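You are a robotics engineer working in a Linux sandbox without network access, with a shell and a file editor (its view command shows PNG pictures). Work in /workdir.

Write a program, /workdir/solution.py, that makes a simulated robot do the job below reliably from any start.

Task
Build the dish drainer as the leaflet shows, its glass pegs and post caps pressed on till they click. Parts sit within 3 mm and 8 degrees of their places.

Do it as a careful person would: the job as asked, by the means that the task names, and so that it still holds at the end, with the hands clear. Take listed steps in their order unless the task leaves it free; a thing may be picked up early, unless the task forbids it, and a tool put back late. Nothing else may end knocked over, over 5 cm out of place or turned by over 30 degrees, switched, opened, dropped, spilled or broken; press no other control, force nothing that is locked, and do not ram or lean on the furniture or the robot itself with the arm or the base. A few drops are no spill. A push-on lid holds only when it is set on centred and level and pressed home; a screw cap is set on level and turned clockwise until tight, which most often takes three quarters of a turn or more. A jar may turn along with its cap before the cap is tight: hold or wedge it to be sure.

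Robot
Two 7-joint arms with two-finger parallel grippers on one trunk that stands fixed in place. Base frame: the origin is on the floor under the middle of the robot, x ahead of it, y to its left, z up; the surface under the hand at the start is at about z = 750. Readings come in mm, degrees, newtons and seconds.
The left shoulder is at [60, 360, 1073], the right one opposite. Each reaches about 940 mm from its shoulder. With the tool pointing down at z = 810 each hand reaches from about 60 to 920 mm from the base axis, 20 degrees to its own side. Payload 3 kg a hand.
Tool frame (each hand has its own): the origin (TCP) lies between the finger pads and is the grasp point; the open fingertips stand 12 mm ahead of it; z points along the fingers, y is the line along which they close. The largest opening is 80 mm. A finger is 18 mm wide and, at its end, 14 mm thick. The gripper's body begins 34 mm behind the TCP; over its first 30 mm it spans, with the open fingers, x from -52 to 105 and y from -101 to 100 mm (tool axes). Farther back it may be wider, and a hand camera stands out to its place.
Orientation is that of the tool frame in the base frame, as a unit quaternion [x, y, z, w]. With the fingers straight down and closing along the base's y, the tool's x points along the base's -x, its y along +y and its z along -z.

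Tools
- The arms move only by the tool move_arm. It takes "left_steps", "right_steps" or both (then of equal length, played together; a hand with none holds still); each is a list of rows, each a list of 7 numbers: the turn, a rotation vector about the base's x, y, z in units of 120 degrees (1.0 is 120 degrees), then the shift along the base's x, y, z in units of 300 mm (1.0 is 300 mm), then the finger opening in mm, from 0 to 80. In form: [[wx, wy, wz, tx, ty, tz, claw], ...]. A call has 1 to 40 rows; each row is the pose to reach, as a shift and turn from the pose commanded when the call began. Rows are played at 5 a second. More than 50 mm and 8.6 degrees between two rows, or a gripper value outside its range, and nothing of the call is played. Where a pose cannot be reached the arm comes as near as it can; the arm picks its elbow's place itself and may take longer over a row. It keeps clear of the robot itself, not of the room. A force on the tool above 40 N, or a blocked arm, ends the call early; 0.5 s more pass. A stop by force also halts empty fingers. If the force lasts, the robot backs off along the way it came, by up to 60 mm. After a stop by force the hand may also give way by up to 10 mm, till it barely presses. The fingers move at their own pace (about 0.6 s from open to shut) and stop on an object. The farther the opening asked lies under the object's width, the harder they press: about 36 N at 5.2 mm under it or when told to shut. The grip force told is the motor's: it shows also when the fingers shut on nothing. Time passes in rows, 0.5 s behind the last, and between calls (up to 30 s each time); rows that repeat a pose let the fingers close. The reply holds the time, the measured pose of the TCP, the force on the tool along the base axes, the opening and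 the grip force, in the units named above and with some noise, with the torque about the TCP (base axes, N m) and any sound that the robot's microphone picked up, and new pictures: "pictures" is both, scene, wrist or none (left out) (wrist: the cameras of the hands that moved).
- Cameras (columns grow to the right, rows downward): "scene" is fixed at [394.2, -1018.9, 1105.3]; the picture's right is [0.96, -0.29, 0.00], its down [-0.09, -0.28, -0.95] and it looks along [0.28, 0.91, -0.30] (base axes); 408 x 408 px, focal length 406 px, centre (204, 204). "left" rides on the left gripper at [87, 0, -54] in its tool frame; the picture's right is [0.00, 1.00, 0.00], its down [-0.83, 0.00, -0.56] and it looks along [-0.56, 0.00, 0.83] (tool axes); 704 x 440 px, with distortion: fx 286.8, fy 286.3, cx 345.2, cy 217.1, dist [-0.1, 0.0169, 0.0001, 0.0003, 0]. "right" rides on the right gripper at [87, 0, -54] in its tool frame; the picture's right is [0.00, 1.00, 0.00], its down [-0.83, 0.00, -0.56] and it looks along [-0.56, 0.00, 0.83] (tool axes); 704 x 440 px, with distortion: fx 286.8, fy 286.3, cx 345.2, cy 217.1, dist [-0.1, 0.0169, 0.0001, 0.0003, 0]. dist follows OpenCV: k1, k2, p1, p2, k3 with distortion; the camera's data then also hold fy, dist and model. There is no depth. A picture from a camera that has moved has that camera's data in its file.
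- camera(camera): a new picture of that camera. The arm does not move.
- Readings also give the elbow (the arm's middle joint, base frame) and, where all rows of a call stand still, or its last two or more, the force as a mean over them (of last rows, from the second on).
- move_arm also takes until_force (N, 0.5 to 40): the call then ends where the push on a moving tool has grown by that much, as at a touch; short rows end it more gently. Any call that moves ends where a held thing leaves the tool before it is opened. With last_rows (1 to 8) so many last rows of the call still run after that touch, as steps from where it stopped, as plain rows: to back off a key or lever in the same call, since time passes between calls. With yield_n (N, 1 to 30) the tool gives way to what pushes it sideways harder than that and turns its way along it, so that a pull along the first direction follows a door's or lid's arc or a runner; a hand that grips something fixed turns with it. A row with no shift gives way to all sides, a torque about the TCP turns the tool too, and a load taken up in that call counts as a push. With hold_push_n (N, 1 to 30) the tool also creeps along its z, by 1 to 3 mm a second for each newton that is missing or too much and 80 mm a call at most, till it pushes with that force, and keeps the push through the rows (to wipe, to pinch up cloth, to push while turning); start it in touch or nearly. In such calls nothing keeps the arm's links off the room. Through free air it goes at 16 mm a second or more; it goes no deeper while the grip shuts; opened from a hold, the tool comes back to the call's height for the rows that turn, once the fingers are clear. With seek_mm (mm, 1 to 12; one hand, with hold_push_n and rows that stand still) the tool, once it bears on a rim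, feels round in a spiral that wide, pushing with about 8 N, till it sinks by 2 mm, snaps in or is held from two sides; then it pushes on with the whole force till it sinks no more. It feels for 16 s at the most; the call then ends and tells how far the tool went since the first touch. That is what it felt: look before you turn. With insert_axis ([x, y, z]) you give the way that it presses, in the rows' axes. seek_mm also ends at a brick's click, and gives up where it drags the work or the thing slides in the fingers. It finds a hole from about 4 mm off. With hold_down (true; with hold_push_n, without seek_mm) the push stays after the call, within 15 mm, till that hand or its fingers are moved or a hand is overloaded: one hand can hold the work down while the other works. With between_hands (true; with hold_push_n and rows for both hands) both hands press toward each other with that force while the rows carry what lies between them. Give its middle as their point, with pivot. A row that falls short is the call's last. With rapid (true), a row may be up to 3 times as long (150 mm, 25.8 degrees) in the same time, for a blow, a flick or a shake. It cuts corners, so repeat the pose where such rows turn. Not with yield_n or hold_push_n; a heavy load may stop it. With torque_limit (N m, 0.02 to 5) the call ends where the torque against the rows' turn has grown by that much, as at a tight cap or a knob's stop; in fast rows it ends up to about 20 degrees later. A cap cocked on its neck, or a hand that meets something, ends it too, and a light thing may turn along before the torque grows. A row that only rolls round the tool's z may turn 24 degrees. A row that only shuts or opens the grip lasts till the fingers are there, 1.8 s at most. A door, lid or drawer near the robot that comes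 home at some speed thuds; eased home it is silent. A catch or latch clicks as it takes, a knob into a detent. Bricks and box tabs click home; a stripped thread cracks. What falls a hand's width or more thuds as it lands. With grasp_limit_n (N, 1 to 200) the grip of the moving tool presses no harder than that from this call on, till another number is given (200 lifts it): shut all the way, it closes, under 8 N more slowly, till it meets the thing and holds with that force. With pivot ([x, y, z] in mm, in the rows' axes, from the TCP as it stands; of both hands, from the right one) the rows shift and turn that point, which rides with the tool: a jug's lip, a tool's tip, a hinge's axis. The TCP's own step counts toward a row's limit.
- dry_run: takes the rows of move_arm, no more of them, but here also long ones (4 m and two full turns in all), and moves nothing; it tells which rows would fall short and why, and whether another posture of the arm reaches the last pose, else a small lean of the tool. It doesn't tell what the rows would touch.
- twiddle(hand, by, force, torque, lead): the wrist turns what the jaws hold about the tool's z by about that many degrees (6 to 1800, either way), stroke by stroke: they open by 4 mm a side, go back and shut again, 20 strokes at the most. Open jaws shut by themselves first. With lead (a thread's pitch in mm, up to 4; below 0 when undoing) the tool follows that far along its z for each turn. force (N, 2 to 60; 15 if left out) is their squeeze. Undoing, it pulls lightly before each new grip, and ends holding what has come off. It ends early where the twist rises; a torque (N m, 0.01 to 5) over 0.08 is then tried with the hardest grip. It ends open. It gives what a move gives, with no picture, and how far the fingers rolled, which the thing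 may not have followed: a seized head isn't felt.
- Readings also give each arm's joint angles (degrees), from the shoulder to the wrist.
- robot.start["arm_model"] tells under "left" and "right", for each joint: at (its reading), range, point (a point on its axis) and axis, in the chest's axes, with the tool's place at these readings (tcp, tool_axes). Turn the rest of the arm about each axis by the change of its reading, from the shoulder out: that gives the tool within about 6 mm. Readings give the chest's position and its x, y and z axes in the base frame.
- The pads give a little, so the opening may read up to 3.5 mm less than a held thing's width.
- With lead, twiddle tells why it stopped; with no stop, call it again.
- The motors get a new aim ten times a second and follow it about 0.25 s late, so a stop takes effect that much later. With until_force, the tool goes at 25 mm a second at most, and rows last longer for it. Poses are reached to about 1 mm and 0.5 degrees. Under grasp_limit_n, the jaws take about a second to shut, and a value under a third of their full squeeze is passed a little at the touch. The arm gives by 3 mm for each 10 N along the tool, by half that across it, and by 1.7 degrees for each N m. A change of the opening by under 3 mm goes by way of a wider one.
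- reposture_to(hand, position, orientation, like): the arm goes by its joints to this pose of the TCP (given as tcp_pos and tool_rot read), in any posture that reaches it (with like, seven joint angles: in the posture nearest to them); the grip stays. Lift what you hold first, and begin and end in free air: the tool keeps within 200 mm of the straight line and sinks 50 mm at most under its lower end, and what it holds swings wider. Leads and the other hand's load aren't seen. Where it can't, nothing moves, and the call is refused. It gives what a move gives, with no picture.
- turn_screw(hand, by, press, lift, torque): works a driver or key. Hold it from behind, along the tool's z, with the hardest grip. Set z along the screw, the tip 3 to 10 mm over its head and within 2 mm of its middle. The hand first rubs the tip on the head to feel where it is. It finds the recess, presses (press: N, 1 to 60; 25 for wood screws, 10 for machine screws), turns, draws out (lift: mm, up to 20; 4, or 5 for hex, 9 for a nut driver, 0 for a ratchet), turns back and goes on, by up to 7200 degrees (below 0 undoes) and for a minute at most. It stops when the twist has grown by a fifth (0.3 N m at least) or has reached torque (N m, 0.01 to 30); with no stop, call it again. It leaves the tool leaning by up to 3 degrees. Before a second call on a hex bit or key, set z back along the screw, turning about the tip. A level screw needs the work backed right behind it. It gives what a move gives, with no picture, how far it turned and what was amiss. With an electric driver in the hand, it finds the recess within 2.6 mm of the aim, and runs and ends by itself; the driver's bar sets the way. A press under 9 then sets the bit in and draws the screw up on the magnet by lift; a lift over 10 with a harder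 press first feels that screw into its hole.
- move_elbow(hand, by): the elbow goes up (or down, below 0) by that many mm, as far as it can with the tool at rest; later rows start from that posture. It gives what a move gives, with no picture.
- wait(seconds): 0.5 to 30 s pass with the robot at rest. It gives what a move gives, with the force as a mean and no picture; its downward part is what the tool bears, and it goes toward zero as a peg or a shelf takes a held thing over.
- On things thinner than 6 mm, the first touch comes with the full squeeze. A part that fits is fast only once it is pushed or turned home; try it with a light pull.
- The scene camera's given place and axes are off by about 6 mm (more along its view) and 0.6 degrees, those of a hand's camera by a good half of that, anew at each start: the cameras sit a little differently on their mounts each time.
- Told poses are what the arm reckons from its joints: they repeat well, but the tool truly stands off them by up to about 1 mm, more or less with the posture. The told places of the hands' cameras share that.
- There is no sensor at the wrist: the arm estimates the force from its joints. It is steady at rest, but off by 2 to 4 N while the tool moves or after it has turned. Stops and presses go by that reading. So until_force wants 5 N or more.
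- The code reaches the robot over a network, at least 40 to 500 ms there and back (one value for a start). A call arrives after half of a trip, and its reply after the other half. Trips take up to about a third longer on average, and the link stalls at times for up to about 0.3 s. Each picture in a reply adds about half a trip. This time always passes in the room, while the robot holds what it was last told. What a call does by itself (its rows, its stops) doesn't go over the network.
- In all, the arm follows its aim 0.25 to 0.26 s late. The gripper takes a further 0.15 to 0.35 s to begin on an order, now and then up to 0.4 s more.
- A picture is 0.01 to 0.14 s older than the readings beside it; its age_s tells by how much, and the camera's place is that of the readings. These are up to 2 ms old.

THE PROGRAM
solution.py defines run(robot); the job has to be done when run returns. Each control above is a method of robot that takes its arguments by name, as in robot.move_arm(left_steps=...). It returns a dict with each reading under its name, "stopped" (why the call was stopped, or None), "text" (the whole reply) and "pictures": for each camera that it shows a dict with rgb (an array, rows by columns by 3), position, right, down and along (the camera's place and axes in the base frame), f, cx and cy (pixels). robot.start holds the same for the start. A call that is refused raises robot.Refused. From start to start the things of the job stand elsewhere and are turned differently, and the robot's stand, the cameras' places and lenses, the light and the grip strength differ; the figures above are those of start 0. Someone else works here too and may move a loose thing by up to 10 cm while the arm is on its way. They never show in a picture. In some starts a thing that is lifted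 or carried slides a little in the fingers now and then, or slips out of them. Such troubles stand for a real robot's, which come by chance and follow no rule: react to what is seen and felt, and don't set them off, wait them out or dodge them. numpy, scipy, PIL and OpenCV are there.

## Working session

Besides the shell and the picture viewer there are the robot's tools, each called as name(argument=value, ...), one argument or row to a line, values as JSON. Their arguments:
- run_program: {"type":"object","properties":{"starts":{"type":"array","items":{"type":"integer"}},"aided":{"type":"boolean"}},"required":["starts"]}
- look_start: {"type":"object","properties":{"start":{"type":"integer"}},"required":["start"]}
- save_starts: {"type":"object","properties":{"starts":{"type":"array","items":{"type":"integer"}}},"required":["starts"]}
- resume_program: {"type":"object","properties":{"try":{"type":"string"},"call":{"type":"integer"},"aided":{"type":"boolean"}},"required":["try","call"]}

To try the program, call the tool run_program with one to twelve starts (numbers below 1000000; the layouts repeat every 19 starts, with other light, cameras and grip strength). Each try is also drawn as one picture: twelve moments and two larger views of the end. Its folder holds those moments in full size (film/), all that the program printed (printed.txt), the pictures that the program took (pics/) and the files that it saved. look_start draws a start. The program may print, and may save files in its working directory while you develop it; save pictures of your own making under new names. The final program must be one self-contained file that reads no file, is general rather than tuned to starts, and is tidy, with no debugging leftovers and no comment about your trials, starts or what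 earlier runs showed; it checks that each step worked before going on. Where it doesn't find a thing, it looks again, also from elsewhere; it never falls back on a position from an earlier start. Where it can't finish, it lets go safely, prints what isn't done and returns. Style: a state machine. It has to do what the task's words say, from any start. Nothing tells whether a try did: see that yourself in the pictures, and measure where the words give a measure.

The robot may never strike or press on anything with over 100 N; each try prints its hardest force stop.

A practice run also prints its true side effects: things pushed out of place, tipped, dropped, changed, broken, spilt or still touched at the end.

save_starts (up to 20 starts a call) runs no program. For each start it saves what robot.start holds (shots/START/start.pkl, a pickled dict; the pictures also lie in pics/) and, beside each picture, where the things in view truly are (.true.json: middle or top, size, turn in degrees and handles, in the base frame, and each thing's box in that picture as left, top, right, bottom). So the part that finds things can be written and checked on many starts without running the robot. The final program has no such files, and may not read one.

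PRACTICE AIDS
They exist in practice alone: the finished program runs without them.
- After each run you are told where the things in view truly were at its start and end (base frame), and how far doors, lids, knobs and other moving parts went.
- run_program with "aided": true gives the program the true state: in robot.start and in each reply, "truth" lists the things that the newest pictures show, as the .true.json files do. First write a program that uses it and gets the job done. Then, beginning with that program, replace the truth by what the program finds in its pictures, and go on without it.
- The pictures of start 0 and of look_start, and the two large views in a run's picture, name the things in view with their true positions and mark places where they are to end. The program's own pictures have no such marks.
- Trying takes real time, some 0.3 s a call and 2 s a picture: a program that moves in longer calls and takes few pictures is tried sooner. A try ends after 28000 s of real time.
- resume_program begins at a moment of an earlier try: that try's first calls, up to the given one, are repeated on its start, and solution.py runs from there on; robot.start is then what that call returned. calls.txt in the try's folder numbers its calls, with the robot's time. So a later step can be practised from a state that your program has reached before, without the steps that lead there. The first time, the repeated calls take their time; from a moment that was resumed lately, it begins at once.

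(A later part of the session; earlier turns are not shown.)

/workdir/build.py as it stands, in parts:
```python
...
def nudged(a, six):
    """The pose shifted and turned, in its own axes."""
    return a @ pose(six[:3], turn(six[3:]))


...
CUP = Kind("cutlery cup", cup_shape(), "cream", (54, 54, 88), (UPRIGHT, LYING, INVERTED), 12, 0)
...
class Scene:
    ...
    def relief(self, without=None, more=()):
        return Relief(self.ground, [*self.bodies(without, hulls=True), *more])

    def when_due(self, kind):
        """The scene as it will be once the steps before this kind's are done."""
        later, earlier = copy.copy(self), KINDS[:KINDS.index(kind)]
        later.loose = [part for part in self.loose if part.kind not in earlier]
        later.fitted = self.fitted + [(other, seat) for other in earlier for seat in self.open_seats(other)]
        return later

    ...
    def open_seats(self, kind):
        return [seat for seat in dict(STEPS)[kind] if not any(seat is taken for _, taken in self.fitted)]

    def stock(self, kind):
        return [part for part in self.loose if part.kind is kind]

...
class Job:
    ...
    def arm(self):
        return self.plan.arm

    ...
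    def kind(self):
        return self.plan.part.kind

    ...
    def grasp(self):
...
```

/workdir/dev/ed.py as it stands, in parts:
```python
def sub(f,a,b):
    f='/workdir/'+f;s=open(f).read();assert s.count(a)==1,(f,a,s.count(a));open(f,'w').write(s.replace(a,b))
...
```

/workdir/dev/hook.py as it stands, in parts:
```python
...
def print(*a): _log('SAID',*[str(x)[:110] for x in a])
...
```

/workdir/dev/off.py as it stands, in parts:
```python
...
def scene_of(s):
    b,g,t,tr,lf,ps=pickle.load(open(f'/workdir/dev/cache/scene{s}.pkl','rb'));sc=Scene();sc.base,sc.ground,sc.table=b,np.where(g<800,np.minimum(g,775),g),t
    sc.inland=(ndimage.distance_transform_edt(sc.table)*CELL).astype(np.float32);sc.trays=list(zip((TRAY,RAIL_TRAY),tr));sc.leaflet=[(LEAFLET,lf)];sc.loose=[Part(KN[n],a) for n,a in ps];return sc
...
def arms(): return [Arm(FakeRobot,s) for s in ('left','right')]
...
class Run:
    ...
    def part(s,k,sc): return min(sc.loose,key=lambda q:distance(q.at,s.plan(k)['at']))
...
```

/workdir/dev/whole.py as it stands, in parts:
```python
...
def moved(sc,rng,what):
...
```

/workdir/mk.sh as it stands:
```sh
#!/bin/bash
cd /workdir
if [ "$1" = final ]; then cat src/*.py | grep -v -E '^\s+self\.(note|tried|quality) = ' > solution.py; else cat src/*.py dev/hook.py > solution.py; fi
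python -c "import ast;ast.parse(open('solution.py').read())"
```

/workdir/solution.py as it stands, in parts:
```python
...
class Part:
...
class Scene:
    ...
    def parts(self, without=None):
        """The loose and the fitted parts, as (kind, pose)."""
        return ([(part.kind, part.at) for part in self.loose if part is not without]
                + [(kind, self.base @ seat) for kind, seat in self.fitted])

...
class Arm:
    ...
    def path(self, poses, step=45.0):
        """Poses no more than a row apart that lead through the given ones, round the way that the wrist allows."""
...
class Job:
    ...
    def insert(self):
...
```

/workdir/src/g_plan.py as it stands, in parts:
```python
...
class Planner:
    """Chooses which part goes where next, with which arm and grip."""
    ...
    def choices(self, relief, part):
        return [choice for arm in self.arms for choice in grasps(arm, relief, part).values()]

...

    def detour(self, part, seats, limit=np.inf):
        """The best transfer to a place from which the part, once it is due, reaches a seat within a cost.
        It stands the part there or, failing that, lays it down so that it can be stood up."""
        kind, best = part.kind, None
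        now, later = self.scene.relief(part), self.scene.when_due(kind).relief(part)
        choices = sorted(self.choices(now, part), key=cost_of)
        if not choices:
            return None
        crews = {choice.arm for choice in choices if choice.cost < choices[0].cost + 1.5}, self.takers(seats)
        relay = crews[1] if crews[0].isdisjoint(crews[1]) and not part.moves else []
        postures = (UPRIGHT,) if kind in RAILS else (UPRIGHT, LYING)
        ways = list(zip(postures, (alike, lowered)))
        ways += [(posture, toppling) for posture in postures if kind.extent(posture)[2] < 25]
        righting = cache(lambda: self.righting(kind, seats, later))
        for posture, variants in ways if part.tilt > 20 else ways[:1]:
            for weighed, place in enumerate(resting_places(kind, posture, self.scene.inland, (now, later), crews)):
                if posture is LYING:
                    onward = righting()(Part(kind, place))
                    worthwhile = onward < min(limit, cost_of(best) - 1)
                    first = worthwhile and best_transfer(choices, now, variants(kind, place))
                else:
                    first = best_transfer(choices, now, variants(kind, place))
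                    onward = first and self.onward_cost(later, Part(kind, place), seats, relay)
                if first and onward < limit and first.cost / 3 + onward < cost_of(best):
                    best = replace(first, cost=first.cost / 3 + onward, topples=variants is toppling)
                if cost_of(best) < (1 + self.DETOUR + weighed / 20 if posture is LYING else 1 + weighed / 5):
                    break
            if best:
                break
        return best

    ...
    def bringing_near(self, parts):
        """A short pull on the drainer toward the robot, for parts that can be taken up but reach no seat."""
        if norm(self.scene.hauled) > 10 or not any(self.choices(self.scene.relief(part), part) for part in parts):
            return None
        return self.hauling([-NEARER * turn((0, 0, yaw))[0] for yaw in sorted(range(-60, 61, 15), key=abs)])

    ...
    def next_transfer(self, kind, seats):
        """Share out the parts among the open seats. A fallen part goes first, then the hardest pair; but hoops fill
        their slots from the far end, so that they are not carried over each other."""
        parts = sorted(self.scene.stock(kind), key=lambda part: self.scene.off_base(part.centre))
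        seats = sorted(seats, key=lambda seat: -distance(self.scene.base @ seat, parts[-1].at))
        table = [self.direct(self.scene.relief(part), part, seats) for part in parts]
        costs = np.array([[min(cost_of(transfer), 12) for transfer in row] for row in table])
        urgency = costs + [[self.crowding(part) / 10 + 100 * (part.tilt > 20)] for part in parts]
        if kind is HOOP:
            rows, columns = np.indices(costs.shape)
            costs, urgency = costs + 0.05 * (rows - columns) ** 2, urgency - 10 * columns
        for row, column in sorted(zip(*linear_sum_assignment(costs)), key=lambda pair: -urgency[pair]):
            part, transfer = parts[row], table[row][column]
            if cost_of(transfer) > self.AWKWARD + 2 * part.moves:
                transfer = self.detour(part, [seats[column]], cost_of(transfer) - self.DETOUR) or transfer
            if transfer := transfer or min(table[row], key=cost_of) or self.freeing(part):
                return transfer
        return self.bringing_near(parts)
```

```bash
cd /workdir && export OMP_NUM_THREADS=1 && pkill -f whole.py; tail -n +49 dev/cache/w3.log | cut -c1-170 | grep -v " ok "; wc -l dev/cache/w3.log; python - <<'E'
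import sys;sys.path.insert(0,'dev')
from ed import *
sub('src/g_plan.py','''        relay = crews[1] if crews[0].isdisjoint(crews[1]) and not part.moves else []
''','')
sub('src/g_plan.py','Part(kind, place), seats, relay)','Part(kind, place), seats, crews[1] * relay)')
sub('src/g_plan.py','def detour(self, part, seats, limit=np.inf):','def detour(self, part, seats, limit=np.inf, relay=False):')
sub('src/g_plan.py','''        return self.bringing_near(parts)
''','''        return parts[0].moves < 2 and self.detour(parts[0], seats, relay=True) or self.bringing_near(parts)
''')
E
./mk.sh final && python dev/lint.py; awk 'length>120' solution.py; ./mk.sh
cd dev; (nohup python whole.py "[(2,1,'base'),(3,1,'base'),(0,1,'base')]+[(s,n,None) for n in range(6) for s in (2,3,15)]+[(s,n,'part') for n in range(1,10) for s in range(19)]" w3.log >/dev/null 2>cache/w.err &) ; sleep 100; cat cache/w3.log cache/w.err| cut -c1-170
```

```text
55 dev/cache/w3.log
unused []
undefined {'trouble'}
2/1 base[49, -1]: cap rail rail cap ok n24 worst 14 36s
3/1 base[44, -12]: hoop hoop rail HAUL[6, -35] rail NONE short rail ['[515,105,756] t1 0.00'] seats [[871, -23]]
0/1 base[72, -13]: hoop hoop HAUL[-39, 0] ok n23 worst 12 33s
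2/0 : cap rail rail ok n23 worst 10 16s
3/0 : rail ok n21 worst 7 13s
```

run_program(
  starts=[207,212,213,214,215,216,217,218,219,220,221,222],
)

```text
start 207: the program ran to its end; ended at 1117 s after 621 calls; force stops 0; side effects: none; picture: runs/025_start207/film.png
truly, at the start (base frame, mm): drainer base middle [534.0, -5.0, 766.0], turned 1.0 degrees; plate hoop middle [385.0, 256.0, 795.0], turned 1.0 degrees; plate hoop middle [430.0, 257.0, 795.0], turned 1.0 degrees; plate hoop middle [475.0, 258.0, 795.0], turned 1.0 degrees; plate hoop middle [520.0, 259.0, 795.0], turned 1.0 degrees; plate hoop middle [565.0, 260.0, 795.0], turned 1.0 degrees; cutlery cup middle [671.0, 170.0, 794.0], turned 87.0 degrees; corner post middle [380.0, 362.0, 817.0], turned 91.0 degrees; corner post middle [432.0, 363.0, 817.0], turned 91.0 degrees; corner post middle [484.0, 364.0, 817.0], turned 91.0 degrees; corner post middle [536.0, 366.0, 817.0], turned 91.0 degrees; long rail middle [524.0, -170.0, 756.0], turned -178.0 degrees; short rail middle [435.0, -434.0, 756.0], turned -99.0 degrees; long rail middle [555.0, -261.0, 772.0], turned 0.0 degrees; short rail middle [390.0, -331.0, 772.0], turned 102.0 degrees; glass peg middle [588.0, 367.0, 798.0], turned 91.0 degrees
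truly, at the end (base frame, mm): drainer base middle [534.0, -6.0, 766.0], turned 1.0 degrees; plate hoop middle [440.0, -7.0, 797.0], turned -179.0 degrees; plate hoop middle [473.0, -6.0, 797.0], turned -179.0 degrees; plate hoop middle [539.0, -6.0, 797.0], turned -179.0 degrees; plate hoop middle [506.0, -6.0, 797.0], turned -179.0 degrees; plate hoop middle [572.0, -5.0, 797.0], turned -179.0 degrees; cutlery cup middle [622.0, 22.0, 804.0], turned 139.0 degrees; corner post middle [667.0, -79.0, 819.0], turned 30.0 degrees; corner post middle [665.0, 73.0, 819.0], turned 151.0 degrees; corner post middle [403.0, -84.0, 819.0], turned 16.0 degrees; corner post middle [401.0, 69.0, 819.0], turned 16.0 degrees; long rail middle [532.0, 70.0, 851.0], turned -179.0 degrees; short rail middle [666.0, -4.0, 863.0], turned 1.0 degrees; long rail middle [535.0, -81.0, 851.0], turned 1.0 degrees; short rail middle [402.0, -8.0, 863.0], turned -179.0 degrees; glass peg middle [641.0, -45.0, 800.0], turned -59.0 degrees
rss 620 cpu 104 pics 134 fitted 20 setbacks 3

start 212: the program ran to its end; ended at 1135 s after 616 calls; force stops 0; side effects: none; picture: runs/025_start212/film.png
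truly, at the start (base frame, mm): drainer base middle [692.0, 0.0, 766.0], turned -170.0 degrees; plate hoop middle [546.0, 235.0, 795.0], turned 4.0 degrees; plate hoop middle [591.0, 237.0, 795.0], turned 4.0 degrees; plate hoop middle [636.0, 240.0, 795.0], turned 4.0 degrees; plate hoop middle [681.0, 243.0, 795.0], turned 4.0 degrees; plate hoop middle [726.0, 246.0, 795.0], turned 4.0 degrees; cutlery cup middle [642.0, 458.0, 794.0], turned -90.0 degrees; corner post middle [537.0, 340.0, 817.0], turned 94.0 degrees; corner post middle [589.0, 343.0, 817.0], turned 94.0 degrees; corner post middle [641.0, 347.0, 817.0], turned 94.0 degrees; corner post middle [693.0, 350.0, 817.0], turned 94.0 degrees; long rail middle [655.0, -211.0, 772.0], turned 0.0 degrees; short rail middle [546.0, -428.0, 756.0], turned -102.0 degrees; long rail middle [655.0, -263.0, 772.0], turned 0.0 degrees; short rail middle [580.0, -310.0, 772.0], turned 92.0 degrees; glass peg middle [745.0, 353.0, 798.0], turned 94.0 degrees
truly, at the end (base frame, mm): drainer base middle [691.0, 0.0, 766.0], turned -170.0 degrees; plate hoop middle [719.0, 5.0, 797.0], turned 10.0 degrees; plate hoop middle [752.0, 11.0, 797.0], turned 10.0 degrees; plate hoop middle [686.0, -1.0, 797.0], turned -170.0 degrees; plate hoop middle [654.0, -6.0, 797.0], turned -170.0 degrees; plate hoop middle [784.0, 17.0, 797.0], turned -170.0 degrees; cutlery cup middle [610.0, -40.0, 804.0], turned -164.0 degrees; corner post middle [548.0, 51.0, 819.0], turned 130.0 degrees; corner post middle [575.0, -98.0, 819.0], turned 131.0 degrees; corner post middle [808.0, 98.0, 819.0], turned -169.0 degrees; corner post middle [835.0, -51.0, 819.0], turned -35.0 degrees; long rail middle [706.0, -75.0, 851.0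], turned 10.0 degrees; short rail middle [822.0, 23.0, 863.0], turned 10.0 degrees; long rail middle [678.0, 75.0, 851.0], turned -169.0 degrees; short rail middle [562.0, -23.0, 863.0], turned -170.0 degrees; glass peg middle [613.0, 27.0, 800.0], turned -111.0 degrees
rss 632 cpu 86 pics 132 fitted 20 setbacks 0

start 213: the program ran to its end; ended at 1065 s after 570 calls; force stops 0; side effects: none; picture: runs/025_start213/film.png
truly, at the start (base frame, mm): drainer base middle [561.0, -30.0, 766.0], turned 169.0 degrees; plate hoop middle [452.0, 215.0, 795.0], turned 1.0 degrees; plate hoop middle [497.0, 216.0, 795.0], turned 1.0 degrees; plate hoop middle [542.0, 217.0, 795.0], turned 1.0 degrees; plate hoop middle [587.0, 218.0, 795.0], turned 1.0 degrees; plate hoop middle [632.0, 219.0, 795.0], turned 1.0 degrees; cutlery cup middle [434.0, 450.0, 794.0], turned 174.0 degrees; corner post middle [447.0, 321.0, 817.0], turned 91.0 degrees; corner post middle [499.0, 322.0, 817.0], turned 91.0 degrees; corner post middle [551.0, 323.0, 817.0], turned 91.0 degrees; corner post middle [603.0, 324.0, 817.0], turned 91.0 degrees; long rail middle [541.0, -202.0, 772.0], turned -3.0 degrees; short rail middle [497.0, -473.0, 756.0], turned -133.0 degrees; long rail middle [538.0, -254.0, 772.0], turned -3.0 degrees; short rail middle [473.0, -363.0, 772.0], turned -93.0 degrees; glass peg middle [655.0, 326.0, 798.0], turned 91.0 degrees
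truly, at the end (base frame, mm): drainer base middle [561.0, -30.0, 766.0], turned 169.0 degrees; plate hoop middle [524.0, -22.0, 797.0], turned 169.0 degrees; plate hoop middle [653.0, -48.0, 797.0], turned -11.0 degrees; plate hoop middle [621.0, -42.0, 797.0], turned -11.0 degrees; plate hoop middle [556.0, -28.0, 797.0], turned -11.0 degrees; plate hoop middle [588.0, -35.0, 797.0], turned 169.0 degrees; cutlery cup middle [469.0, -38.0, 804.0], turned 64.0 degrees; corner post middle [675.0, -129.0, 819.0], turned -11.0 degrees; corner post middle [446.0, 70.0, 819.0], turned 35.0 degrees; corner post middle [705.0, 20.0, 819.0], turned 109.0 degrees; corner post middle [416.0, -79.0, 819.0], turned 34.0 degrees; long rail middle [576.0, 45.0, 851.0], turned -11.0 degrees; short rail middle [690.0, -56.0, 863.0], turned -11.0 degrees; long rail middle [546.0, -104.0, 851.0], turned -11.0 degrees; short rail middle [431.0, -4.0, 863.0], turned -11.0 degrees; glass peg middle [464.0, 30.0, 800.0], turned -102.0 degrees
rss 632 cpu 80 pics 125 fitted 20 setbacks 0

start 214: the program ran to its end; ended at 992 s after 562 calls; force stops 0; side effects: none; picture: runs/025_start214/film.png
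truly, at the start (base frame, mm): drainer base middle [580.0, 97.0, 766.0], turned -90.0 degrees; plate hoop middle [446.0, 331.0, 795.0], turned 0.0 degrees; plate hoop middle [491.0, 331.0, 795.0], turned 0.0 degrees; plate hoop middle [536.0, 331.0, 795.0], turned 0.0 degrees; plate hoop middle [581.0, 331.0, 795.0], turned 0.0 degrees; plate hoop middle [626.0, 331.0, 795.0], turned 0.0 degrees; cutlery cup middle [518.0, 599.0, 794.0], turned -10.0 degrees; corner post middle [443.0, 437.0, 817.0], turned 90.0 degrees; corner post middle [495.0, 437.0, 817.0], turned 90.0 degrees; corner post middle [547.0, 437.0, 817.0], turned 90.0 degrees; corner post middle [599.0, 437.0, 817.0], turned 90.0 degrees; long rail middle [405.0, 23.0, 760.0], turned -84.0 degrees; short rail middle [488.0, -219.0, 772.0], turned -87.0 degrees; long rail middle [544.0, -158.0, 772.0], turned 3.0 degrees; short rail middle [439.0, -350.0, 756.0], turned 59.0 degrees; glass peg middle [651.0, 437.0, 798.0], turned 90.0 degrees
truly, at the end (base frame, mm): drainer base middle [580.0, 97.0, 766.0], turned -90.0 degrees; plate hoop middle [579.0, 59.0, 797.0], turned -90.0 degrees; plate hoop middle [580.0, 92.0, 797.0], turned -90.0 degrees; plate hoop middle [579.0, 125.0, 797.0], turned -90.0 degrees; plate hoop middle [580.0, 158.0, 797.0], turned -90.0 degrees; plate hoop middle [579.0, 191.0, 797.0], turned -90.0 degrees; cutlery cup middle [606.0, 9.0, 804.0], turned -16.0 degrees; corner post middle [504.0, 230.0, 819.0], turned -150.0 degrees; corner post middle [503.0, -35.0, 819.0], turned 135.0 degrees; corner post middle [656.0, -35.0, 819.0], turned 165.0 degrees; corner post middle [656.0, 229.0, 819.0], turned 135.0 degrees; long rail middle [504.0, 97.0, 851.0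], turned -90.0 degrees; short rail middle [580.0, -35.0, 863.0], turned -90.0 degrees; long rail middle [656.0, 96.0, 851.0], turned -90.0 degrees; short rail middle [580.0, 229.0, 863.0], turned -90.0 degrees; glass peg middle [539.0, -9.0, 800.0], turned -76.0 degrees
rss 632 cpu 81 pics 123 fitted 20 setbacks 0

start 215: the program ran to its end; ended at 1373 s after 708 calls; force stops 0; side effects: none; picture: runs/025_start215/film.png
truly, at the start (base frame, mm): drainer base middle [707.0, 60.0, 766.0], turned -91.0 degrees; plate hoop middle [527.0, 297.0, 795.0], turned 0.0 degrees; plate hoop middle [572.0, 297.0, 795.0], turned 0.0 degrees; plate hoop middle [617.0, 297.0, 795.0], turned 0.0 degrees; plate hoop middle [662.0, 297.0, 795.0], turned 0.0 degrees; plate hoop middle [707.0, 297.0, 795.0], turned 0.0 degrees; cutlery cup middle [539.0, 107.0, 794.0], turned -85.0 degrees; corner post middle [525.0, 403.0, 817.0], turned 90.0 degrees; corner post middle [577.0, 403.0, 817.0], turned 90.0 degrees; corner post middle [629.0, 403.0, 817.0], turned 90.0 degrees; corner post middle [681.0, 403.0, 817.0], turned 90.0 degrees; long rail middle [655.0, -161.0, 772.0], turned 0.0 degrees; short rail middle [595.0, -271.0, 772.0], turned -90.0 degrees; long rail middle [655.0, -213.0, 772.0], turned 0.0 degrees; short rail middle [805.0, -311.0, 764.0], turned -62.0 degrees; glass peg middle [733.0, 403.0, 798.0], turned 90.0 degrees
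truly, at the end (base frame, mm): drainer base middle [707.0, 60.0, 766.0], turned -91.0 degrees; plate hoop middle [708.0, 154.0, 797.0], turned 89.0 degrees; plate hoop middle [707.0, 23.0, 797.0], turned 89.0 degrees; plate hoop middle [707.0, 55.0, 797.0], turned 89.0 degrees; plate hoop middle [709.0, 121.0, 797.0], turned -91.0 degrees; plate hoop middle [708.0, 88.0, 797.0], turned -91.0 degrees; cutlery cup middle [732.0, -28.0, 804.0], turned -88.0 degrees; corner post middle [785.0, 191.0, 819.0], turned -166.0 degrees; corner post middle [632.0, 194.0, 819.0], turned -167.0 degrees; corner post middle [630.0, -71.0, 819.0], turned -151.0 degrees; corner post middle [782.0, -73.0, 819.0], turned 165.0 degrees; long rail middle [631.0, 62.0, 851.0], turned 89.0 degrees; short rail middle [706.0, -72.0, 863.0], turned -91.0 degrees; long rail middle [784.0, 60.0, 851.0], turned -91.0 degrees; short rail middle [708.0, 193.0, 863.0], turned -91.0 degrees; glass peg middle [666.0, -45.0, 800.0], turned -77.0 degrees
rss 625 cpu 115 pics 153 fitted 20 setbacks 1

start 216: the program ran to its end; ended at 1063 s after 609 calls; force stops 0; side effects: none; picture: runs/025_start216/film.png
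truly, at the start (base frame, mm): drainer base middle [630.0, 97.0, 766.0], turned -90.0 degrees; plate hoop middle [488.0, 348.0, 795.0], turned -3.0 degrees; plate hoop middle [533.0, 346.0, 795.0], turned -3.0 degrees; plate hoop middle [577.0, 343.0, 795.0], turned -3.0 degrees; plate hoop middle [622.0, 341.0, 795.0], turned -3.0 degrees; plate hoop middle [667.0, 339.0, 795.0], turned -3.0 degrees; cutlery cup middle [782.0, 215.0, 794.0], turned -23.0 degrees; corner post middle [491.0, 454.0, 817.0], turned 87.0 degrees; corner post middle [543.0, 451.0, 817.0], turned 87.0 degrees; corner post middle [595.0, 449.0, 817.0], turned 87.0 degrees; corner post middle [647.0, 446.0, 817.0], turned 87.0 degrees; long rail middle [668.0, -98.0, 772.0], turned 180.0 degrees; short rail middle [557.0, -222.0, 772.0], turned -90.0 degrees; long rail middle [617.0, -163.0, 772.0], turned 0.0 degrees; short rail middle [534.0, -335.0, 756.0], turned 101.0 degrees; glass peg middle [699.0, 443.0, 798.0], turned 87.0 degrees
truly, at the end (base frame, mm): drainer base middle [630.0, 97.0, 766.0], turned -90.0 degrees; plate hoop middle [630.0, 158.0, 797.0], turned -90.0 degrees; plate hoop middle [630.0, 191.0, 797.0], turned -90.0 degrees; plate hoop middle [631.0, 125.0, 797.0], turned -90.0 degrees; plate hoop middle [629.0, 92.0, 797.0], turned -90.0 degrees; plate hoop middle [630.0, 59.0, 797.0], turned -90.0 degrees; cutlery cup middle [655.0, 10.0, 804.0], turned -169.0 degrees; corner post middle [554.0, 229.0, 819.0], turned 135.0 degrees; corner post middle [705.0, -35.0, 819.0], turned 15.0 degrees; corner post middle [706.0, 229.0, 819.0], turned 134.0 degrees; corner post middle [554.0, -34.0, 819.0], turned 135.0 degrees; long rail middle [706.0, 97.0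, 851.0], turned -90.0 degrees; short rail middle [630.0, 229.0, 863.0], turned -90.0 degrees; long rail middle [553.0, 98.0, 851.0], turned 90.0 degrees; short rail middle [629.0, -35.0, 863.0], turned 90.0 degrees; glass peg middle [589.0, 25.0, 800.0], turned 0.0 degrees
rss 632 cpu 90 pics 132 fitted 20 setbacks 0

start 217: the program ran to its end; ended at 1210 s after 645 calls; force stops 0; side effects: none; picture: runs/025_start217/film.png
truly, at the start (base frame, mm): drainer base middle [673.0, 157.0, 766.0], turned 10.0 degrees; plate hoop middle [527.0, 397.0, 795.0], turned 0.0 degrees; plate hoop middle [572.0, 397.0, 795.0], turned 0.0 degrees; plate hoop middle [617.0, 397.0, 795.0], turned 0.0 degrees; plate hoop middle [662.0, 397.0, 795.0], turned 0.0 degrees; plate hoop middle [707.0, 397.0, 795.0], turned 0.0 degrees; cutlery cup middle [843.0, 440.0, 797.0], turned -6.0 degrees; corner post middle [525.0, 503.0, 817.0], turned 90.0 degrees; corner post middle [577.0, 503.0, 817.0], turned 90.0 degrees; corner post middle [629.0, 503.0, 817.0], turned 90.0 degrees; corner post middle [681.0, 503.0, 817.0], turned 90.0 degrees; long rail middle [646.0, -67.0, 772.0], turned -1.0 degrees; short rail middle [692.0, -187.0, 769.0], turned 77.0 degrees; long rail middle [645.0, -119.0, 772.0], turned -1.0 degrees; short rail middle [526.0, -297.0, 765.0], turned 6.0 degrees; glass peg middle [733.0, 503.0, 798.0], turned 90.0 degrees
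truly, at the end (base frame, mm): drainer base middle [673.0, 157.0, 766.0], turned 10.0 degrees; plate hoop middle [580.0, 141.0, 797.0], turned -170.0 degrees; plate hoop middle [613.0, 146.0, 797.0], turned -170.0 degrees; plate hoop middle [645.0, 152.0, 797.0], turned -170.0 degrees; plate hoop middle [678.0, 157.0, 797.0], turned -170.0 degrees; plate hoop middle [710.0, 163.0, 797.0], turned -170.0 degrees; cutlery cup middle [755.0, 197.0, 804.0], turned -31.0 degrees; corner post middle [555.0, 60.0, 819.0], turned 25.0 degrees; corner post middle [530.0, 209.0, 819.0], turned 160.0 degrees; corner post middle [790.0, 254.0, 819.0], turned 124.0 degrees; corner post middle [816.0, 105.0, 819.0], turned 160.0 degrees; long rail middle [686.0, 83.0, 851.0], turned 10.0 degrees; short rail middle [802.0, 180.0, 863.0], turned 10.0 degrees; long rail middle [659.0, 232.0, 851.0], turned 10.0 degrees; short rail middle [542.0, 135.0, 863.0], turned 10.0 degrees; glass peg middle [784.0, 135.0, 800.0], turned -32.0 degrees
rss 577 cpu 125 pics 146 fitted 20 setbacks 2

start 218: the program ran to its end; ended at 1101 s after 605 calls; force stops 0; side effects: none; picture: runs/025_start218/film.png
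truly, at the start (base frame, mm): drainer base middle [577.0, 111.0, 766.0], turned 2.0 degrees; plate hoop middle [501.0, 334.0, 795.0], turned 5.0 degrees; plate hoop middle [546.0, 338.0, 795.0], turned 5.0 degrees; plate hoop middle [591.0, 342.0, 795.0], turned 5.0 degrees; plate hoop middle [636.0, 346.0, 795.0], turned 5.0 degrees; plate hoop middle [680.0, 351.0, 795.0], turned 5.0 degrees; cutlery cup middle [773.0, 399.0, 802.0], turned -126.0 degrees; corner post middle [489.0, 439.0, 817.0], turned 95.0 degrees; corner post middle [541.0, 444.0, 817.0], turned 95.0 degrees; corner post middle [593.0, 449.0, 817.0], turned 95.0 degrees; corner post middle [644.0, 454.0, 817.0], turned 95.0 degrees; long rail middle [591.0, -97.0, 772.0], turned 0.0 degrees; short rail middle [545.0, -221.0, 772.0], turned -90.0 degrees; long rail middle [624.0, -166.0, 772.0], turned 0.0 degrees; short rail middle [495.0, -348.0, 756.0], turned -74.0 degrees; glass peg middle [696.0, 459.0, 798.0], turned 95.0 degrees
truly, at the end (base frame, mm): drainer base middle [577.0, 111.0, 766.0], turned 2.0 degrees; plate hoop middle [482.0, 106.0, 797.0], turned -178.0 degrees; plate hoop middle [549.0, 109.0, 797.0], turned -178.0 degrees; plate hoop middle [614.0, 112.0, 797.0], turned -178.0 degrees; plate hoop middle [582.0, 111.0, 797.0], turned -178.0 degrees; plate hoop middle [516.0, 108.0, 797.0], turned -178.0 degrees; cutlery cup middle [663.0, 140.0, 804.0], turned -69.0 degrees; corner post middle [447.0, 29.0, 819.0], turned 18.0 degrees; corner post middle [441.0, 181.0, 819.0], turned 18.0 degrees; corner post middle [705.0, 191.0, 819.0], turned 32.0 degrees; corner post middle [711.0, 40.0, 819.0], turned 152.0 degrees; long rail middle [573.0, 186.0, 851.0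], turned 2.0 degrees; short rail middle [708.0, 115.0, 863.0], turned -178.0 degrees; long rail middle [580.0, 35.0, 851.0], turned 2.0 degrees; short rail middle [445.0, 105.0, 863.0], turned 2.0 degrees; glass peg middle [684.0, 74.0, 800.0], turned -58.0 degrees
rss 627 cpu 93 pics 129 fitted 20 setbacks 0

start 219: the program ran to its end; ended at 1016 s after 590 calls; force stops 0; side effects: none; picture: runs/025_start219/film.png
truly, at the start (base frame, mm): drainer base middle [643.0, -80.0, 766.0], turned 177.0 degrees; plate hoop middle [478.0, 209.0, 795.0], turned -2.0 degrees; plate hoop middle [523.0, 207.0, 795.0], turned -2.0 degrees; plate hoop middle [568.0, 205.0, 795.0], turned -2.0 degrees; plate hoop middle [612.0, 203.0, 795.0], turned -2.0 degrees; plate hoop middle [657.0, 201.0, 795.0], turned -2.0 degrees; cutlery cup middle [668.0, 73.0, 794.0], turned 15.0 degrees; corner post middle [480.0, 315.0, 817.0], turned 88.0 degrees; corner post middle [532.0, 313.0, 817.0], turned 88.0 degrees; corner post middle [584.0, 311.0, 817.0], turned 88.0 degrees; corner post middle [636.0, 309.0, 817.0], turned 88.0 degrees; long rail middle [561.0, -230.0, 761.0], turned -3.0 degrees; short rail middle [542.0, -369.0, 772.0], turned -93.0 degrees; long rail middle [605.0, -315.0, 772.0], turned -3.0 degrees; short rail middle [622.0, -415.0, 770.0], turned 89.0 degrees; glass peg middle [688.0, 306.0, 798.0], turned 88.0 degrees
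truly, at the end (base frame, mm): drainer base middle [643.0, -79.0, 766.0], turned 176.0 degrees; plate hoop middle [737.0, -85.0, 797.0], turned -3.0 degrees; plate hoop middle [703.0, -82.0, 797.0], turned -4.0 degrees; plate hoop middle [671.0, -80.0, 797.0], turned -4.0 degrees; plate hoop middle [638.0, -79.0, 797.0], turned -4.0 degrees; plate hoop middle [605.0, -77.0, 797.0], turned 176.0 degrees; cutlery cup middle [553.0, -100.0, 804.0], turned 116.0 degrees; corner post middle [516.0, 5.0, 819.0], turned 42.0 degrees; corner post middle [770.0, -163.0, 819.0], turned 11.0 degrees; corner post middle [780.0, -12.0, 819.0], turned -169.0 degrees; corner post middle [506.0, -146.0, 819.0], turned 116.0 degrees; long rail middle [637.0, -155.0, 851.0], turned -4.0 degrees; short rail middle [775.0, -88.0, 863.0], turned -4.0 degrees; long rail middle [648.0, -3.0, 851.0], turned -4.0 degrees; short rail middle [511.0, -70.0, 863.0], turned 176.0 degrees; glass peg middle [540.0, -32.0, 800.0], turned 117.0 degrees
rss 625 cpu 87 pics 131 fitted 20 setbacks 1

start 220: the program ran to its end; ended at 1462 s after 705 calls; force stops 0; side effects: none; picture: runs/025_start220/film.png
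truly, at the start (base frame, mm): drainer base middle [683.0, 147.0, 766.0], turned -89.0 degrees; plate hoop middle [535.0, 388.0, 795.0], turned 1.0 degrees; plate hoop middle [580.0, 388.0, 795.0], turned 1.0 degrees; plate hoop middle [625.0, 389.0, 795.0], turned 1.0 degrees; plate hoop middle [670.0, 389.0, 795.0], turned 1.0 degrees; plate hoop middle [715.0, 390.0, 795.0], turned 1.0 degrees; cutlery cup middle [869.0, 360.0, 794.0], turned 19.0 degrees; corner post middle [532.0, 494.0, 817.0], turned 91.0 degrees; corner post middle [584.0, 494.0, 817.0], turned 91.0 degrees; corner post middle [636.0, 495.0, 817.0], turned 91.0 degrees; corner post middle [688.0, 496.0, 817.0], turned 91.0 degrees; long rail middle [655.0, -61.0, 772.0], turned 0.0 degrees; short rail middle [559.0, -313.0, 756.0], turned -76.0 degrees; long rail middle [655.0, -113.0, 772.0], turned 0.0 degrees; short rail middle [561.0, -178.0, 772.0], turned 110.0 degrees; glass peg middle [740.0, 496.0, 798.0], turned 91.0 degrees
truly, at the end (base frame, mm): drainer base middle [682.0, 147.0, 766.0], turned -89.0 degrees; plate hoop middle [680.0, 241.0, 797.0], turned -89.0 degrees; plate hoop middle [681.0, 208.0, 797.0], turned -89.0 degrees; plate hoop middle [682.0, 175.0, 797.0], turned -89.0 degrees; plate hoop middle [682.0, 142.0, 797.0], turned -89.0 degrees; plate hoop middle [684.0, 109.0, 797.0], turned -89.0 degrees; cutlery cup middle [710.0, 59.0, 804.0], turned -129.0 degrees; corner post middle [761.0, 16.0, 819.0], turned 61.0 degrees; corner post middle [603.0, 277.0, 819.0], turned 136.0 degrees; corner post middle [756.0, 280.0, 819.0], turned -149.0 degrees; corner post middle [608.0, 13.0, 819.0], turned 137.0 degrees; long rail middle [606.0, 144.0, 851.0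], turned 91.0 degrees; short rail middle [685.0, 14.0, 863.0], turned -89.0 degrees; long rail middle [759.0, 148.0, 851.0], turned -89.0 degrees; short rail middle [679.0, 279.0, 863.0], turned -89.0 degrees; glass peg middle [644.0, 74.0, 800.0], turned -59.0 degrees
rss 631 cpu 111 pics 147 fitted 20 setbacks 1

start 221: the program ran to its end; ended at 1400 s after 735 calls; force stops 0; side effects: none; picture: runs/025_start221/film.png
truly, at the start (base frame, mm): drainer base middle [630.0, 147.0, 766.0], turned -90.0 degrees; plate hoop middle [487.0, 413.0, 795.0], turned -6.0 degrees; plate hoop middle [532.0, 408.0, 795.0], turned -6.0 degrees; plate hoop middle [577.0, 403.0, 795.0], turned -6.0 degrees; plate hoop middle [621.0, 398.0, 795.0], turned -6.0 degrees; plate hoop middle [666.0, 393.0, 795.0], turned -6.0 degrees; cutlery cup middle [600.0, 629.0, 776.0], turned -18.0 degrees; corner post middle [497.0, 519.0, 817.0], turned 84.0 degrees; corner post middle [549.0, 513.0, 817.0], turned 84.0 degrees; corner post middle [600.0, 507.0, 817.0], turned 84.0 degrees; corner post middle [652.0, 501.0, 817.0], turned 84.0 degrees; long rail middle [605.0, -61.0, 772.0], turned 0.0 degrees; short rail middle [479.0, -245.0, 764.0], turned 28.0 degrees; long rail middle [628.0, -113.0, 772.0], turned -4.0 degrees; short rail middle [599.0, -308.0, 761.0], turned -159.0 degrees; glass peg middle [704.0, 496.0, 798.0], turned 84.0 degrees
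truly, at the end (base frame, mm): drainer base middle [630.0, 147.0, 766.0], turned -90.0 degrees; plate hoop middle [630.0, 241.0, 797.0], turned -90.0 degrees; plate hoop middle [630.0, 208.0, 797.0], turned -90.0 degrees; plate hoop middle [630.0, 175.0, 797.0], turned -90.0 degrees; plate hoop middle [630.0, 142.0, 797.0], turned -90.0 degrees; plate hoop middle [630.0, 110.0, 797.0], turned -90.0 degrees; cutlery cup middle [655.0, 59.0, 804.0], turned 55.0 degrees; corner post middle [706.0, 279.0, 819.0], turned 59.0 degrees; corner post middle [705.0, 15.0, 819.0], turned 135.0 degrees; corner post middle [553.0, 15.0, 819.0], turned 15.0 degrees; corner post middle [554.0, 279.0, 819.0], turned -18.0 degrees; long rail middle [554.0, 146.0, 851.0], turned -90.0 degrees; short rail middle [630.0, 278.0, 863.0], turned 90.0 degrees; long rail middle [706.0, 147.0, 851.0], turned 90.0 degrees; short rail middle [629.0, 15.0, 863.0], turned 90.0 degrees; glass peg middle [589.0, 75.0, 800.0], turned 0.0 degrees
rss 746 cpu 191 pics 162 fitted 20 setbacks 1

start 222: the program ran to its end; ended at 1184 s after 599 calls; force stops 0; side effects: none; picture: runs/025_start222/film.png
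truly, at the start (base frame, mm): drainer base middle [649.0, -4.0, 766.0], turned -91.0 degrees; plate hoop middle [506.0, 231.0, 795.0], turned 5.0 degrees; plate hoop middle [551.0, 235.0, 795.0], turned 5.0 degrees; plate hoop middle [596.0, 238.0, 795.0], turned 5.0 degrees; plate hoop middle [641.0, 242.0, 795.0], turned 5.0 degrees; plate hoop middle [686.0, 246.0, 795.0], turned 5.0 degrees; cutlery cup middle [477.0, 88.0, 794.0], turned 27.0 degrees; corner post middle [496.0, 337.0, 817.0], turned 95.0 degrees; corner post middle [548.0, 341.0, 817.0], turned 95.0 degrees; corner post middle [600.0, 345.0, 817.0], turned 95.0 degrees; corner post middle [651.0, 349.0, 817.0], turned 95.0 degrees; long rail middle [553.0, -198.0, 772.0], turned -3.0 degrees; short rail middle [526.0, -317.0, 772.0], turned -93.0 degrees; long rail middle [590.0, -262.0, 772.0], turned -3.0 degrees; short rail middle [493.0, -421.0, 761.0], turned 62.0 degrees; glass peg middle [703.0, 353.0, 798.0], turned 95.0 degrees
truly, at the end (base frame, mm): drainer base middle [649.0, -4.0, 766.0], turned -91.0 degrees; plate hoop middle [647.0, -42.0, 797.0], turned 89.0 degrees; plate hoop middle [649.0, -9.0, 797.0], turned -92.0 degrees; plate hoop middle [649.0, 23.0, 797.0], turned 89.0 degrees; plate hoop middle [650.0, 57.0, 797.0], turned -91.0 degrees; plate hoop middle [651.0, 89.0, 797.0], turned -91.0 degrees; cutlery cup middle [672.0, -93.0, 804.0], turned 26.0 degrees; corner post middle [569.0, -134.0, 819.0], turned 89.0 degrees; corner post middle [728.0, 126.0, 819.0], turned 59.0 degrees; corner post middle [576.0, 130.0, 819.0], turned 134.0 degrees; corner post middle [722.0, -138.0, 819.0], turned 179.0 degrees; long rail middle [724.0, -6.0, 851.0], turned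 89.0 degrees; short rail middle [646.0, -136.0, 863.0], turned -91.0 degrees; long rail middle [572.0, -2.0, 851.0], turned 89.0 degrees; short rail middle [652.0, 128.0, 863.0], turned -91.0 degrees; glass peg middle [606.0, -109.0, 800.0], turned -122.0 degrees
rss 585 cpu 94 pics 129 fitted 20 setbacks 0
```

```bash
cd /workdir; cp -r src dev/src_025; for d in runs/025_*; do echo "== $d snaps $(grep -c '!.* snap' $d/log.txt) pops $(grep -c '!.* pop' $d/log.txt)"; grep -E "SAID|passed its limit|thud" $d/log.txt | cut -c1-110 | uniq -c; done; wc -l dev/cache/w3.log; grep -v " ok " dev/cache/w3.log | cut -c1-220; cat dev/cache/w.err; grep -v "^   !" runs/025_start207/log.txt | sed -n 2,16p | cut -c1-170
```

```text
== runs/025_start207 snaps 6 pops 0
      1 SAID Setback: the plate hoop stopped 17 mm above its seat
      1 SAID Setback: the plate hoop stopped 12 mm above its seat
      1 SAID Setback: the long rail slipped out of the fingers
      1 SAID The dish drainer is built.
== runs/025_start212 snaps 6 pops 0
      1 SAID The dish drainer is built.
== runs/025_start213 snaps 6 pops 0
      1 SAID The dish drainer is built.
== runs/025_start214 snaps 6 pops 0
      1 SAID The dish drainer is built.
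== runs/025_start215 snaps 6 pops 0
      1 SAID Setback: the corner post slipped out of the fingers
      1 SAID The dish drainer is built.
== runs/025_start216 snaps 6 pops 0
      1 SAID The dish drainer is built.
== runs/025_start217 snaps 6 pops 0
      1 SAID Setback: the corner post slipped out of the fingers
      1 SAID Setback: a short rail is not where it was seen
      1 SAID The dish drainer is built.
== runs/025_start218 snaps 6 pops 0
      1 SAID The dish drainer is built.
== runs/025_start219 snaps 6 pops 0
      1 SAID Setback: post cap: it has moved
      1 SAID The dish drainer is built.
== runs/025_start220 snaps 6 pops 0
      1 SAID Setback: a cutlery cup has been moved
      1 SAID The dish drainer is built.
== runs/025_start221 snaps 6 pops 0
      1    ! left 678.80 thud stopped in row 13 (left hand): the held thing left the tool; the commanded pose is now t
      1 SAID Setback: the corner post slipped out of the fingers
      1 SAID The dish drainer is built.
== runs/025_start222 snaps 6 pops 0
      1 SAID The dish drainer is built.
142 dev/cache/w3.log
3/1 base[44, -12]: hoop hoop rail HAUL[6, -35] rail NONE short rail ['[515,105,756] t1 0.00'] seats [[871, -23]]
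8/1 post cap[919, -186]: NONE post cap ['[919,-186,758] t0 0.00'] seats [[788, 255]]
14/1 post cap[940, -197]: cap NONE post cap ['[940,-197,754] t0 0.00'] seats [[712, 136]]
16/1 post cap[939, -314]: NONE post cap ['[939,-314,757] t0 0.00'] seats [[843, 41]]
11/2 post cap[945, -149]: cup rail cap NONE post cap ['[945,-149,757] t0 0.00'] seats [[764, 17]]
18/3 post cap[882, -84]: cap rail cap NONE post cap ['[882,-84,758] t0 0.00'] seats [[702, 274]]
0/4 post cap[937, -310]: hoop NONE post cap ['[937,-310,758] t0 0.00'] seats [[802, 26]]
15/4 post cap[937, -177]: cap cap NONE post cap ['[937,-177,758] t0 0.00'] seats [[762, 114]]
18/4 post cap[883, -77]: cap rail cap NONE post cap ['[883,-77,758] t0 0.00'] seats [[700, 274]]
0/5 post cap[948, -328]: hoop NONE post cap ['[948,-328,756] t0 0.00'] seats [[802, 28]]
5/6 cutlery cup[453, 611]: post post post post post post post post post post post post post post post post post post post post post post post post post post post post post post post post post post post post post post pos
14/6 post cap[939, -191]: cap NONE post cap ['[939,-191,754] t0 0.00'] seats [[715, 137]]
choose  t36 2s  == plate hoop left 2.99 [384.8 256.0 794.4] -> [439.7 -6.6 760.0] tilt 0 seat lean 15 15
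inspect #8-9 t69 1s (0.72 [0.2 0.1 -0.1 0.0 0.0 0.2])
grasp #10-10 t80 0s (0.76)
align #11-11 t90 0s (0.81 0.85 [2.8 -0.3 0.1]) base (0.91) [0.0 -0.0 -0.1 0.0]
insert  t95 0s (True [-0.2 -0.2 -0.1 0.0 -0.0 0.1] 0)
verify #12-12 t102 0s (0.75 [-0.0 -0.2 -0.0 0.2 0.2 0.2]) base (0.92) [0.0 0.0 -0.0 -0.0]
choose  t102 0s  == plate hoop left 5.14 [429.7 256.9 794.5] -> [472.7 -6.2 759.9] tilt 0 seat lean 15 15
inspect #13-14 t112 1s (0.79 [0.6 -0.1 -0.2 0.0 0.0 0.1])
grasp #15-15 t123 0s (0.78)
align #16-16 t133 0s (0.83 0.88 [5.6 -0.1 -0.6]) base (0.87) [-0.0 -0.0 -0.3 0.0]
insert  t141 0s (True [-0.3 -0.1 0.1 -0.1 -0.0 0.2] 0)
verify #17-17 t148 0s (0.76 [-0.3 -0.2 0.0 0.2 0.1 0.2]) base (0.89) [-0.2 -0.0 0.2 -0.0]
choose  t148 0s  == plate hoop left 4.68 [519.9 259.3 794.5] -> [505.6 -5.7 759.8] tilt 0 seat lean 15 15
inspect #18-19 t158 1s (0.80 [0.7 0.2 -0.2 0.0 0.0 0.0])
grasp #20-20 t170 0s (0.78)
```

View /workdir/runs/025_start220/film.png

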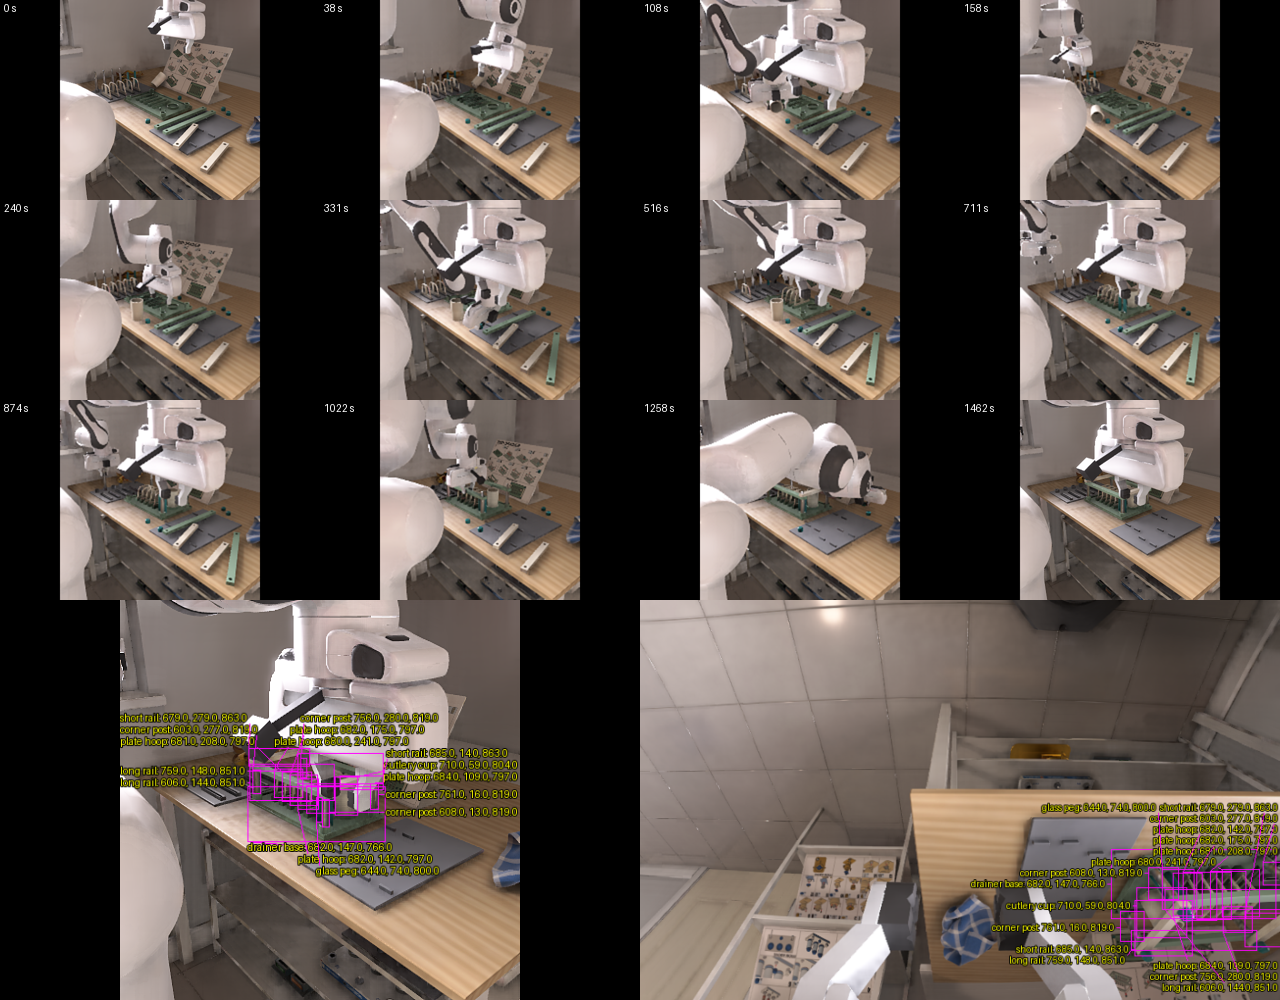

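```bash
cd /workdir && export OMP_NUM_THREADS=1; grep -v "^   !" runs/025_start207/log.txt | grep -B4 -A8 "stopped 17" | cut -c1-170; tail -n +143 dev/cache/w3.log | grep -v " ok " | cut -c1-160; wc -l dev/cache/w3.log; cat > dev/t56.py <<'E'
from whole import *
s,n=5,6;rng=np.random.default_rng(s*100+n);sc=scene_of(s);sc.base=nudged(sc.base,rng.normal(size=6)*[1,1,0,0,0,.3]);print(moved(sc,rng,'part'))
sc=sc.when_due(CUP);P=Planner(sc,arms());cup=sc.stock(CUP)[0]
tr=copy.copy(sc);tr.loose=[]
print([(c.arm.side,round(c.cost,1),c.grasp[:3,2].round(1)) for c in P.choices(tr.relief(),cup)])
for i in range(8):
    t=P.next_transfer(CUP,sc.open_seats(CUP));print(t.part.kind.name,t.part.centre,t.goal[:3,3],t.cost)
    if t.seat is not None:break
    sc.loose.remove(t.part);sc.loose.append(Part(t.part.kind,t.goal,moves=t.part.moves+1))
E
cd dev; python t56.py
```

```text
choose  t236 0s  == plate hoop left 4.67 [564.6 260.4 794.5] -> [571.7 -4.7 759.8] tilt 0 seat lean 15 15
inspect #28-29 t246 1s (0.81 [0.7 -0.1 -0.2 0.0 0.0 0.1])
grasp #30-30 t257 0s (0.80)
align #31-31 t267 1s (0.88 0.89 [-0.3 1.1 0.1]) base (0.80) [0.0 0.2 -0.0 -0.0]
SAID Setback: the plate hoop stopped 17 mm above its seat
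insert  t272 0s (True [-0.3 1.1 17.1 0.1 -0.2 0.0] 0)
align #32-33 t290 2s (0.68 0.87 [-3.0 11.0 0.2] 0.50 0.68 [-13.6 9.3 5.7]) base (0.81 0.68) [0.0 -0.2 -0.0 0.0]
SAID Setback: the plate hoop stopped 12 mm above its seat
insert  t301 0s (wiggle 13.06 True [1.0 0.2 11.8 0.1 -0.0 0.0] 0)
align #34-35 t321 2s (0.81 0.91 [-0.1 3.3 0.6] 0.72 0.86 [5.5 0.3 2.8]) base (0.80 0.74) [-0.1 0.0 0.2 -0.0]
insert  t327 0s (True [0.3 0.2 0.5 -0.0 -0.0 0.1] 0)
verify #36-36 t333 0s (0.71 [0.3 0.3 0.1 0.1 -0.3 -0.0]) base (0.75) [-0.3 0.1 -0.2 0.0]
choose  t333 2s  == glass peg left 0.60 [588.2 367.1 798.1] -> [639.9 -44.3 759.7] tilt 0 seat lean 0 0
2/8 post cap[932, -254]: rail NONE post cap ['[932,-254,756] t90 0.00'] seats [[772, 83]]
165 dev/cache/w3.log
cutlery cup[453, 611]
[('left', np.float64(5.8), array([-0.3,  0.8, -0.5])), ('left', np.float64(6.2), array([-0.3,  0.8, -0.5]))]
corner post [444.1  436.44 817.5 ] [680. 315. 758.] 0.0712837675364797
corner post [496.2  436.45 817.49] [567.5 547.5 750. ] 5.154623652525371e-06
corner post [567.5 547.5 809.5] [567.5 547.5 750. ] 5.0876688543364875e-06
corner post [567.5 547.5 809.5] [567.5 547.5 750. ] 5.0876688543364875e-06
corner post [567.5 547.5 809.5] [567.5 547.5 750. ] 5.0876688543364875e-06
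corner post [567.5 547.5 809.5] [567.5 547.5 750. ] 5.0876688543364875e-06
corner post [567.5 547.5 809.5] [567.5 547.5 750. ] 5.0876688543364875e-06
corner post [567.5 547.5 809.5] [567.5 547.5 750. ] 5.0876688543364875e-06
```

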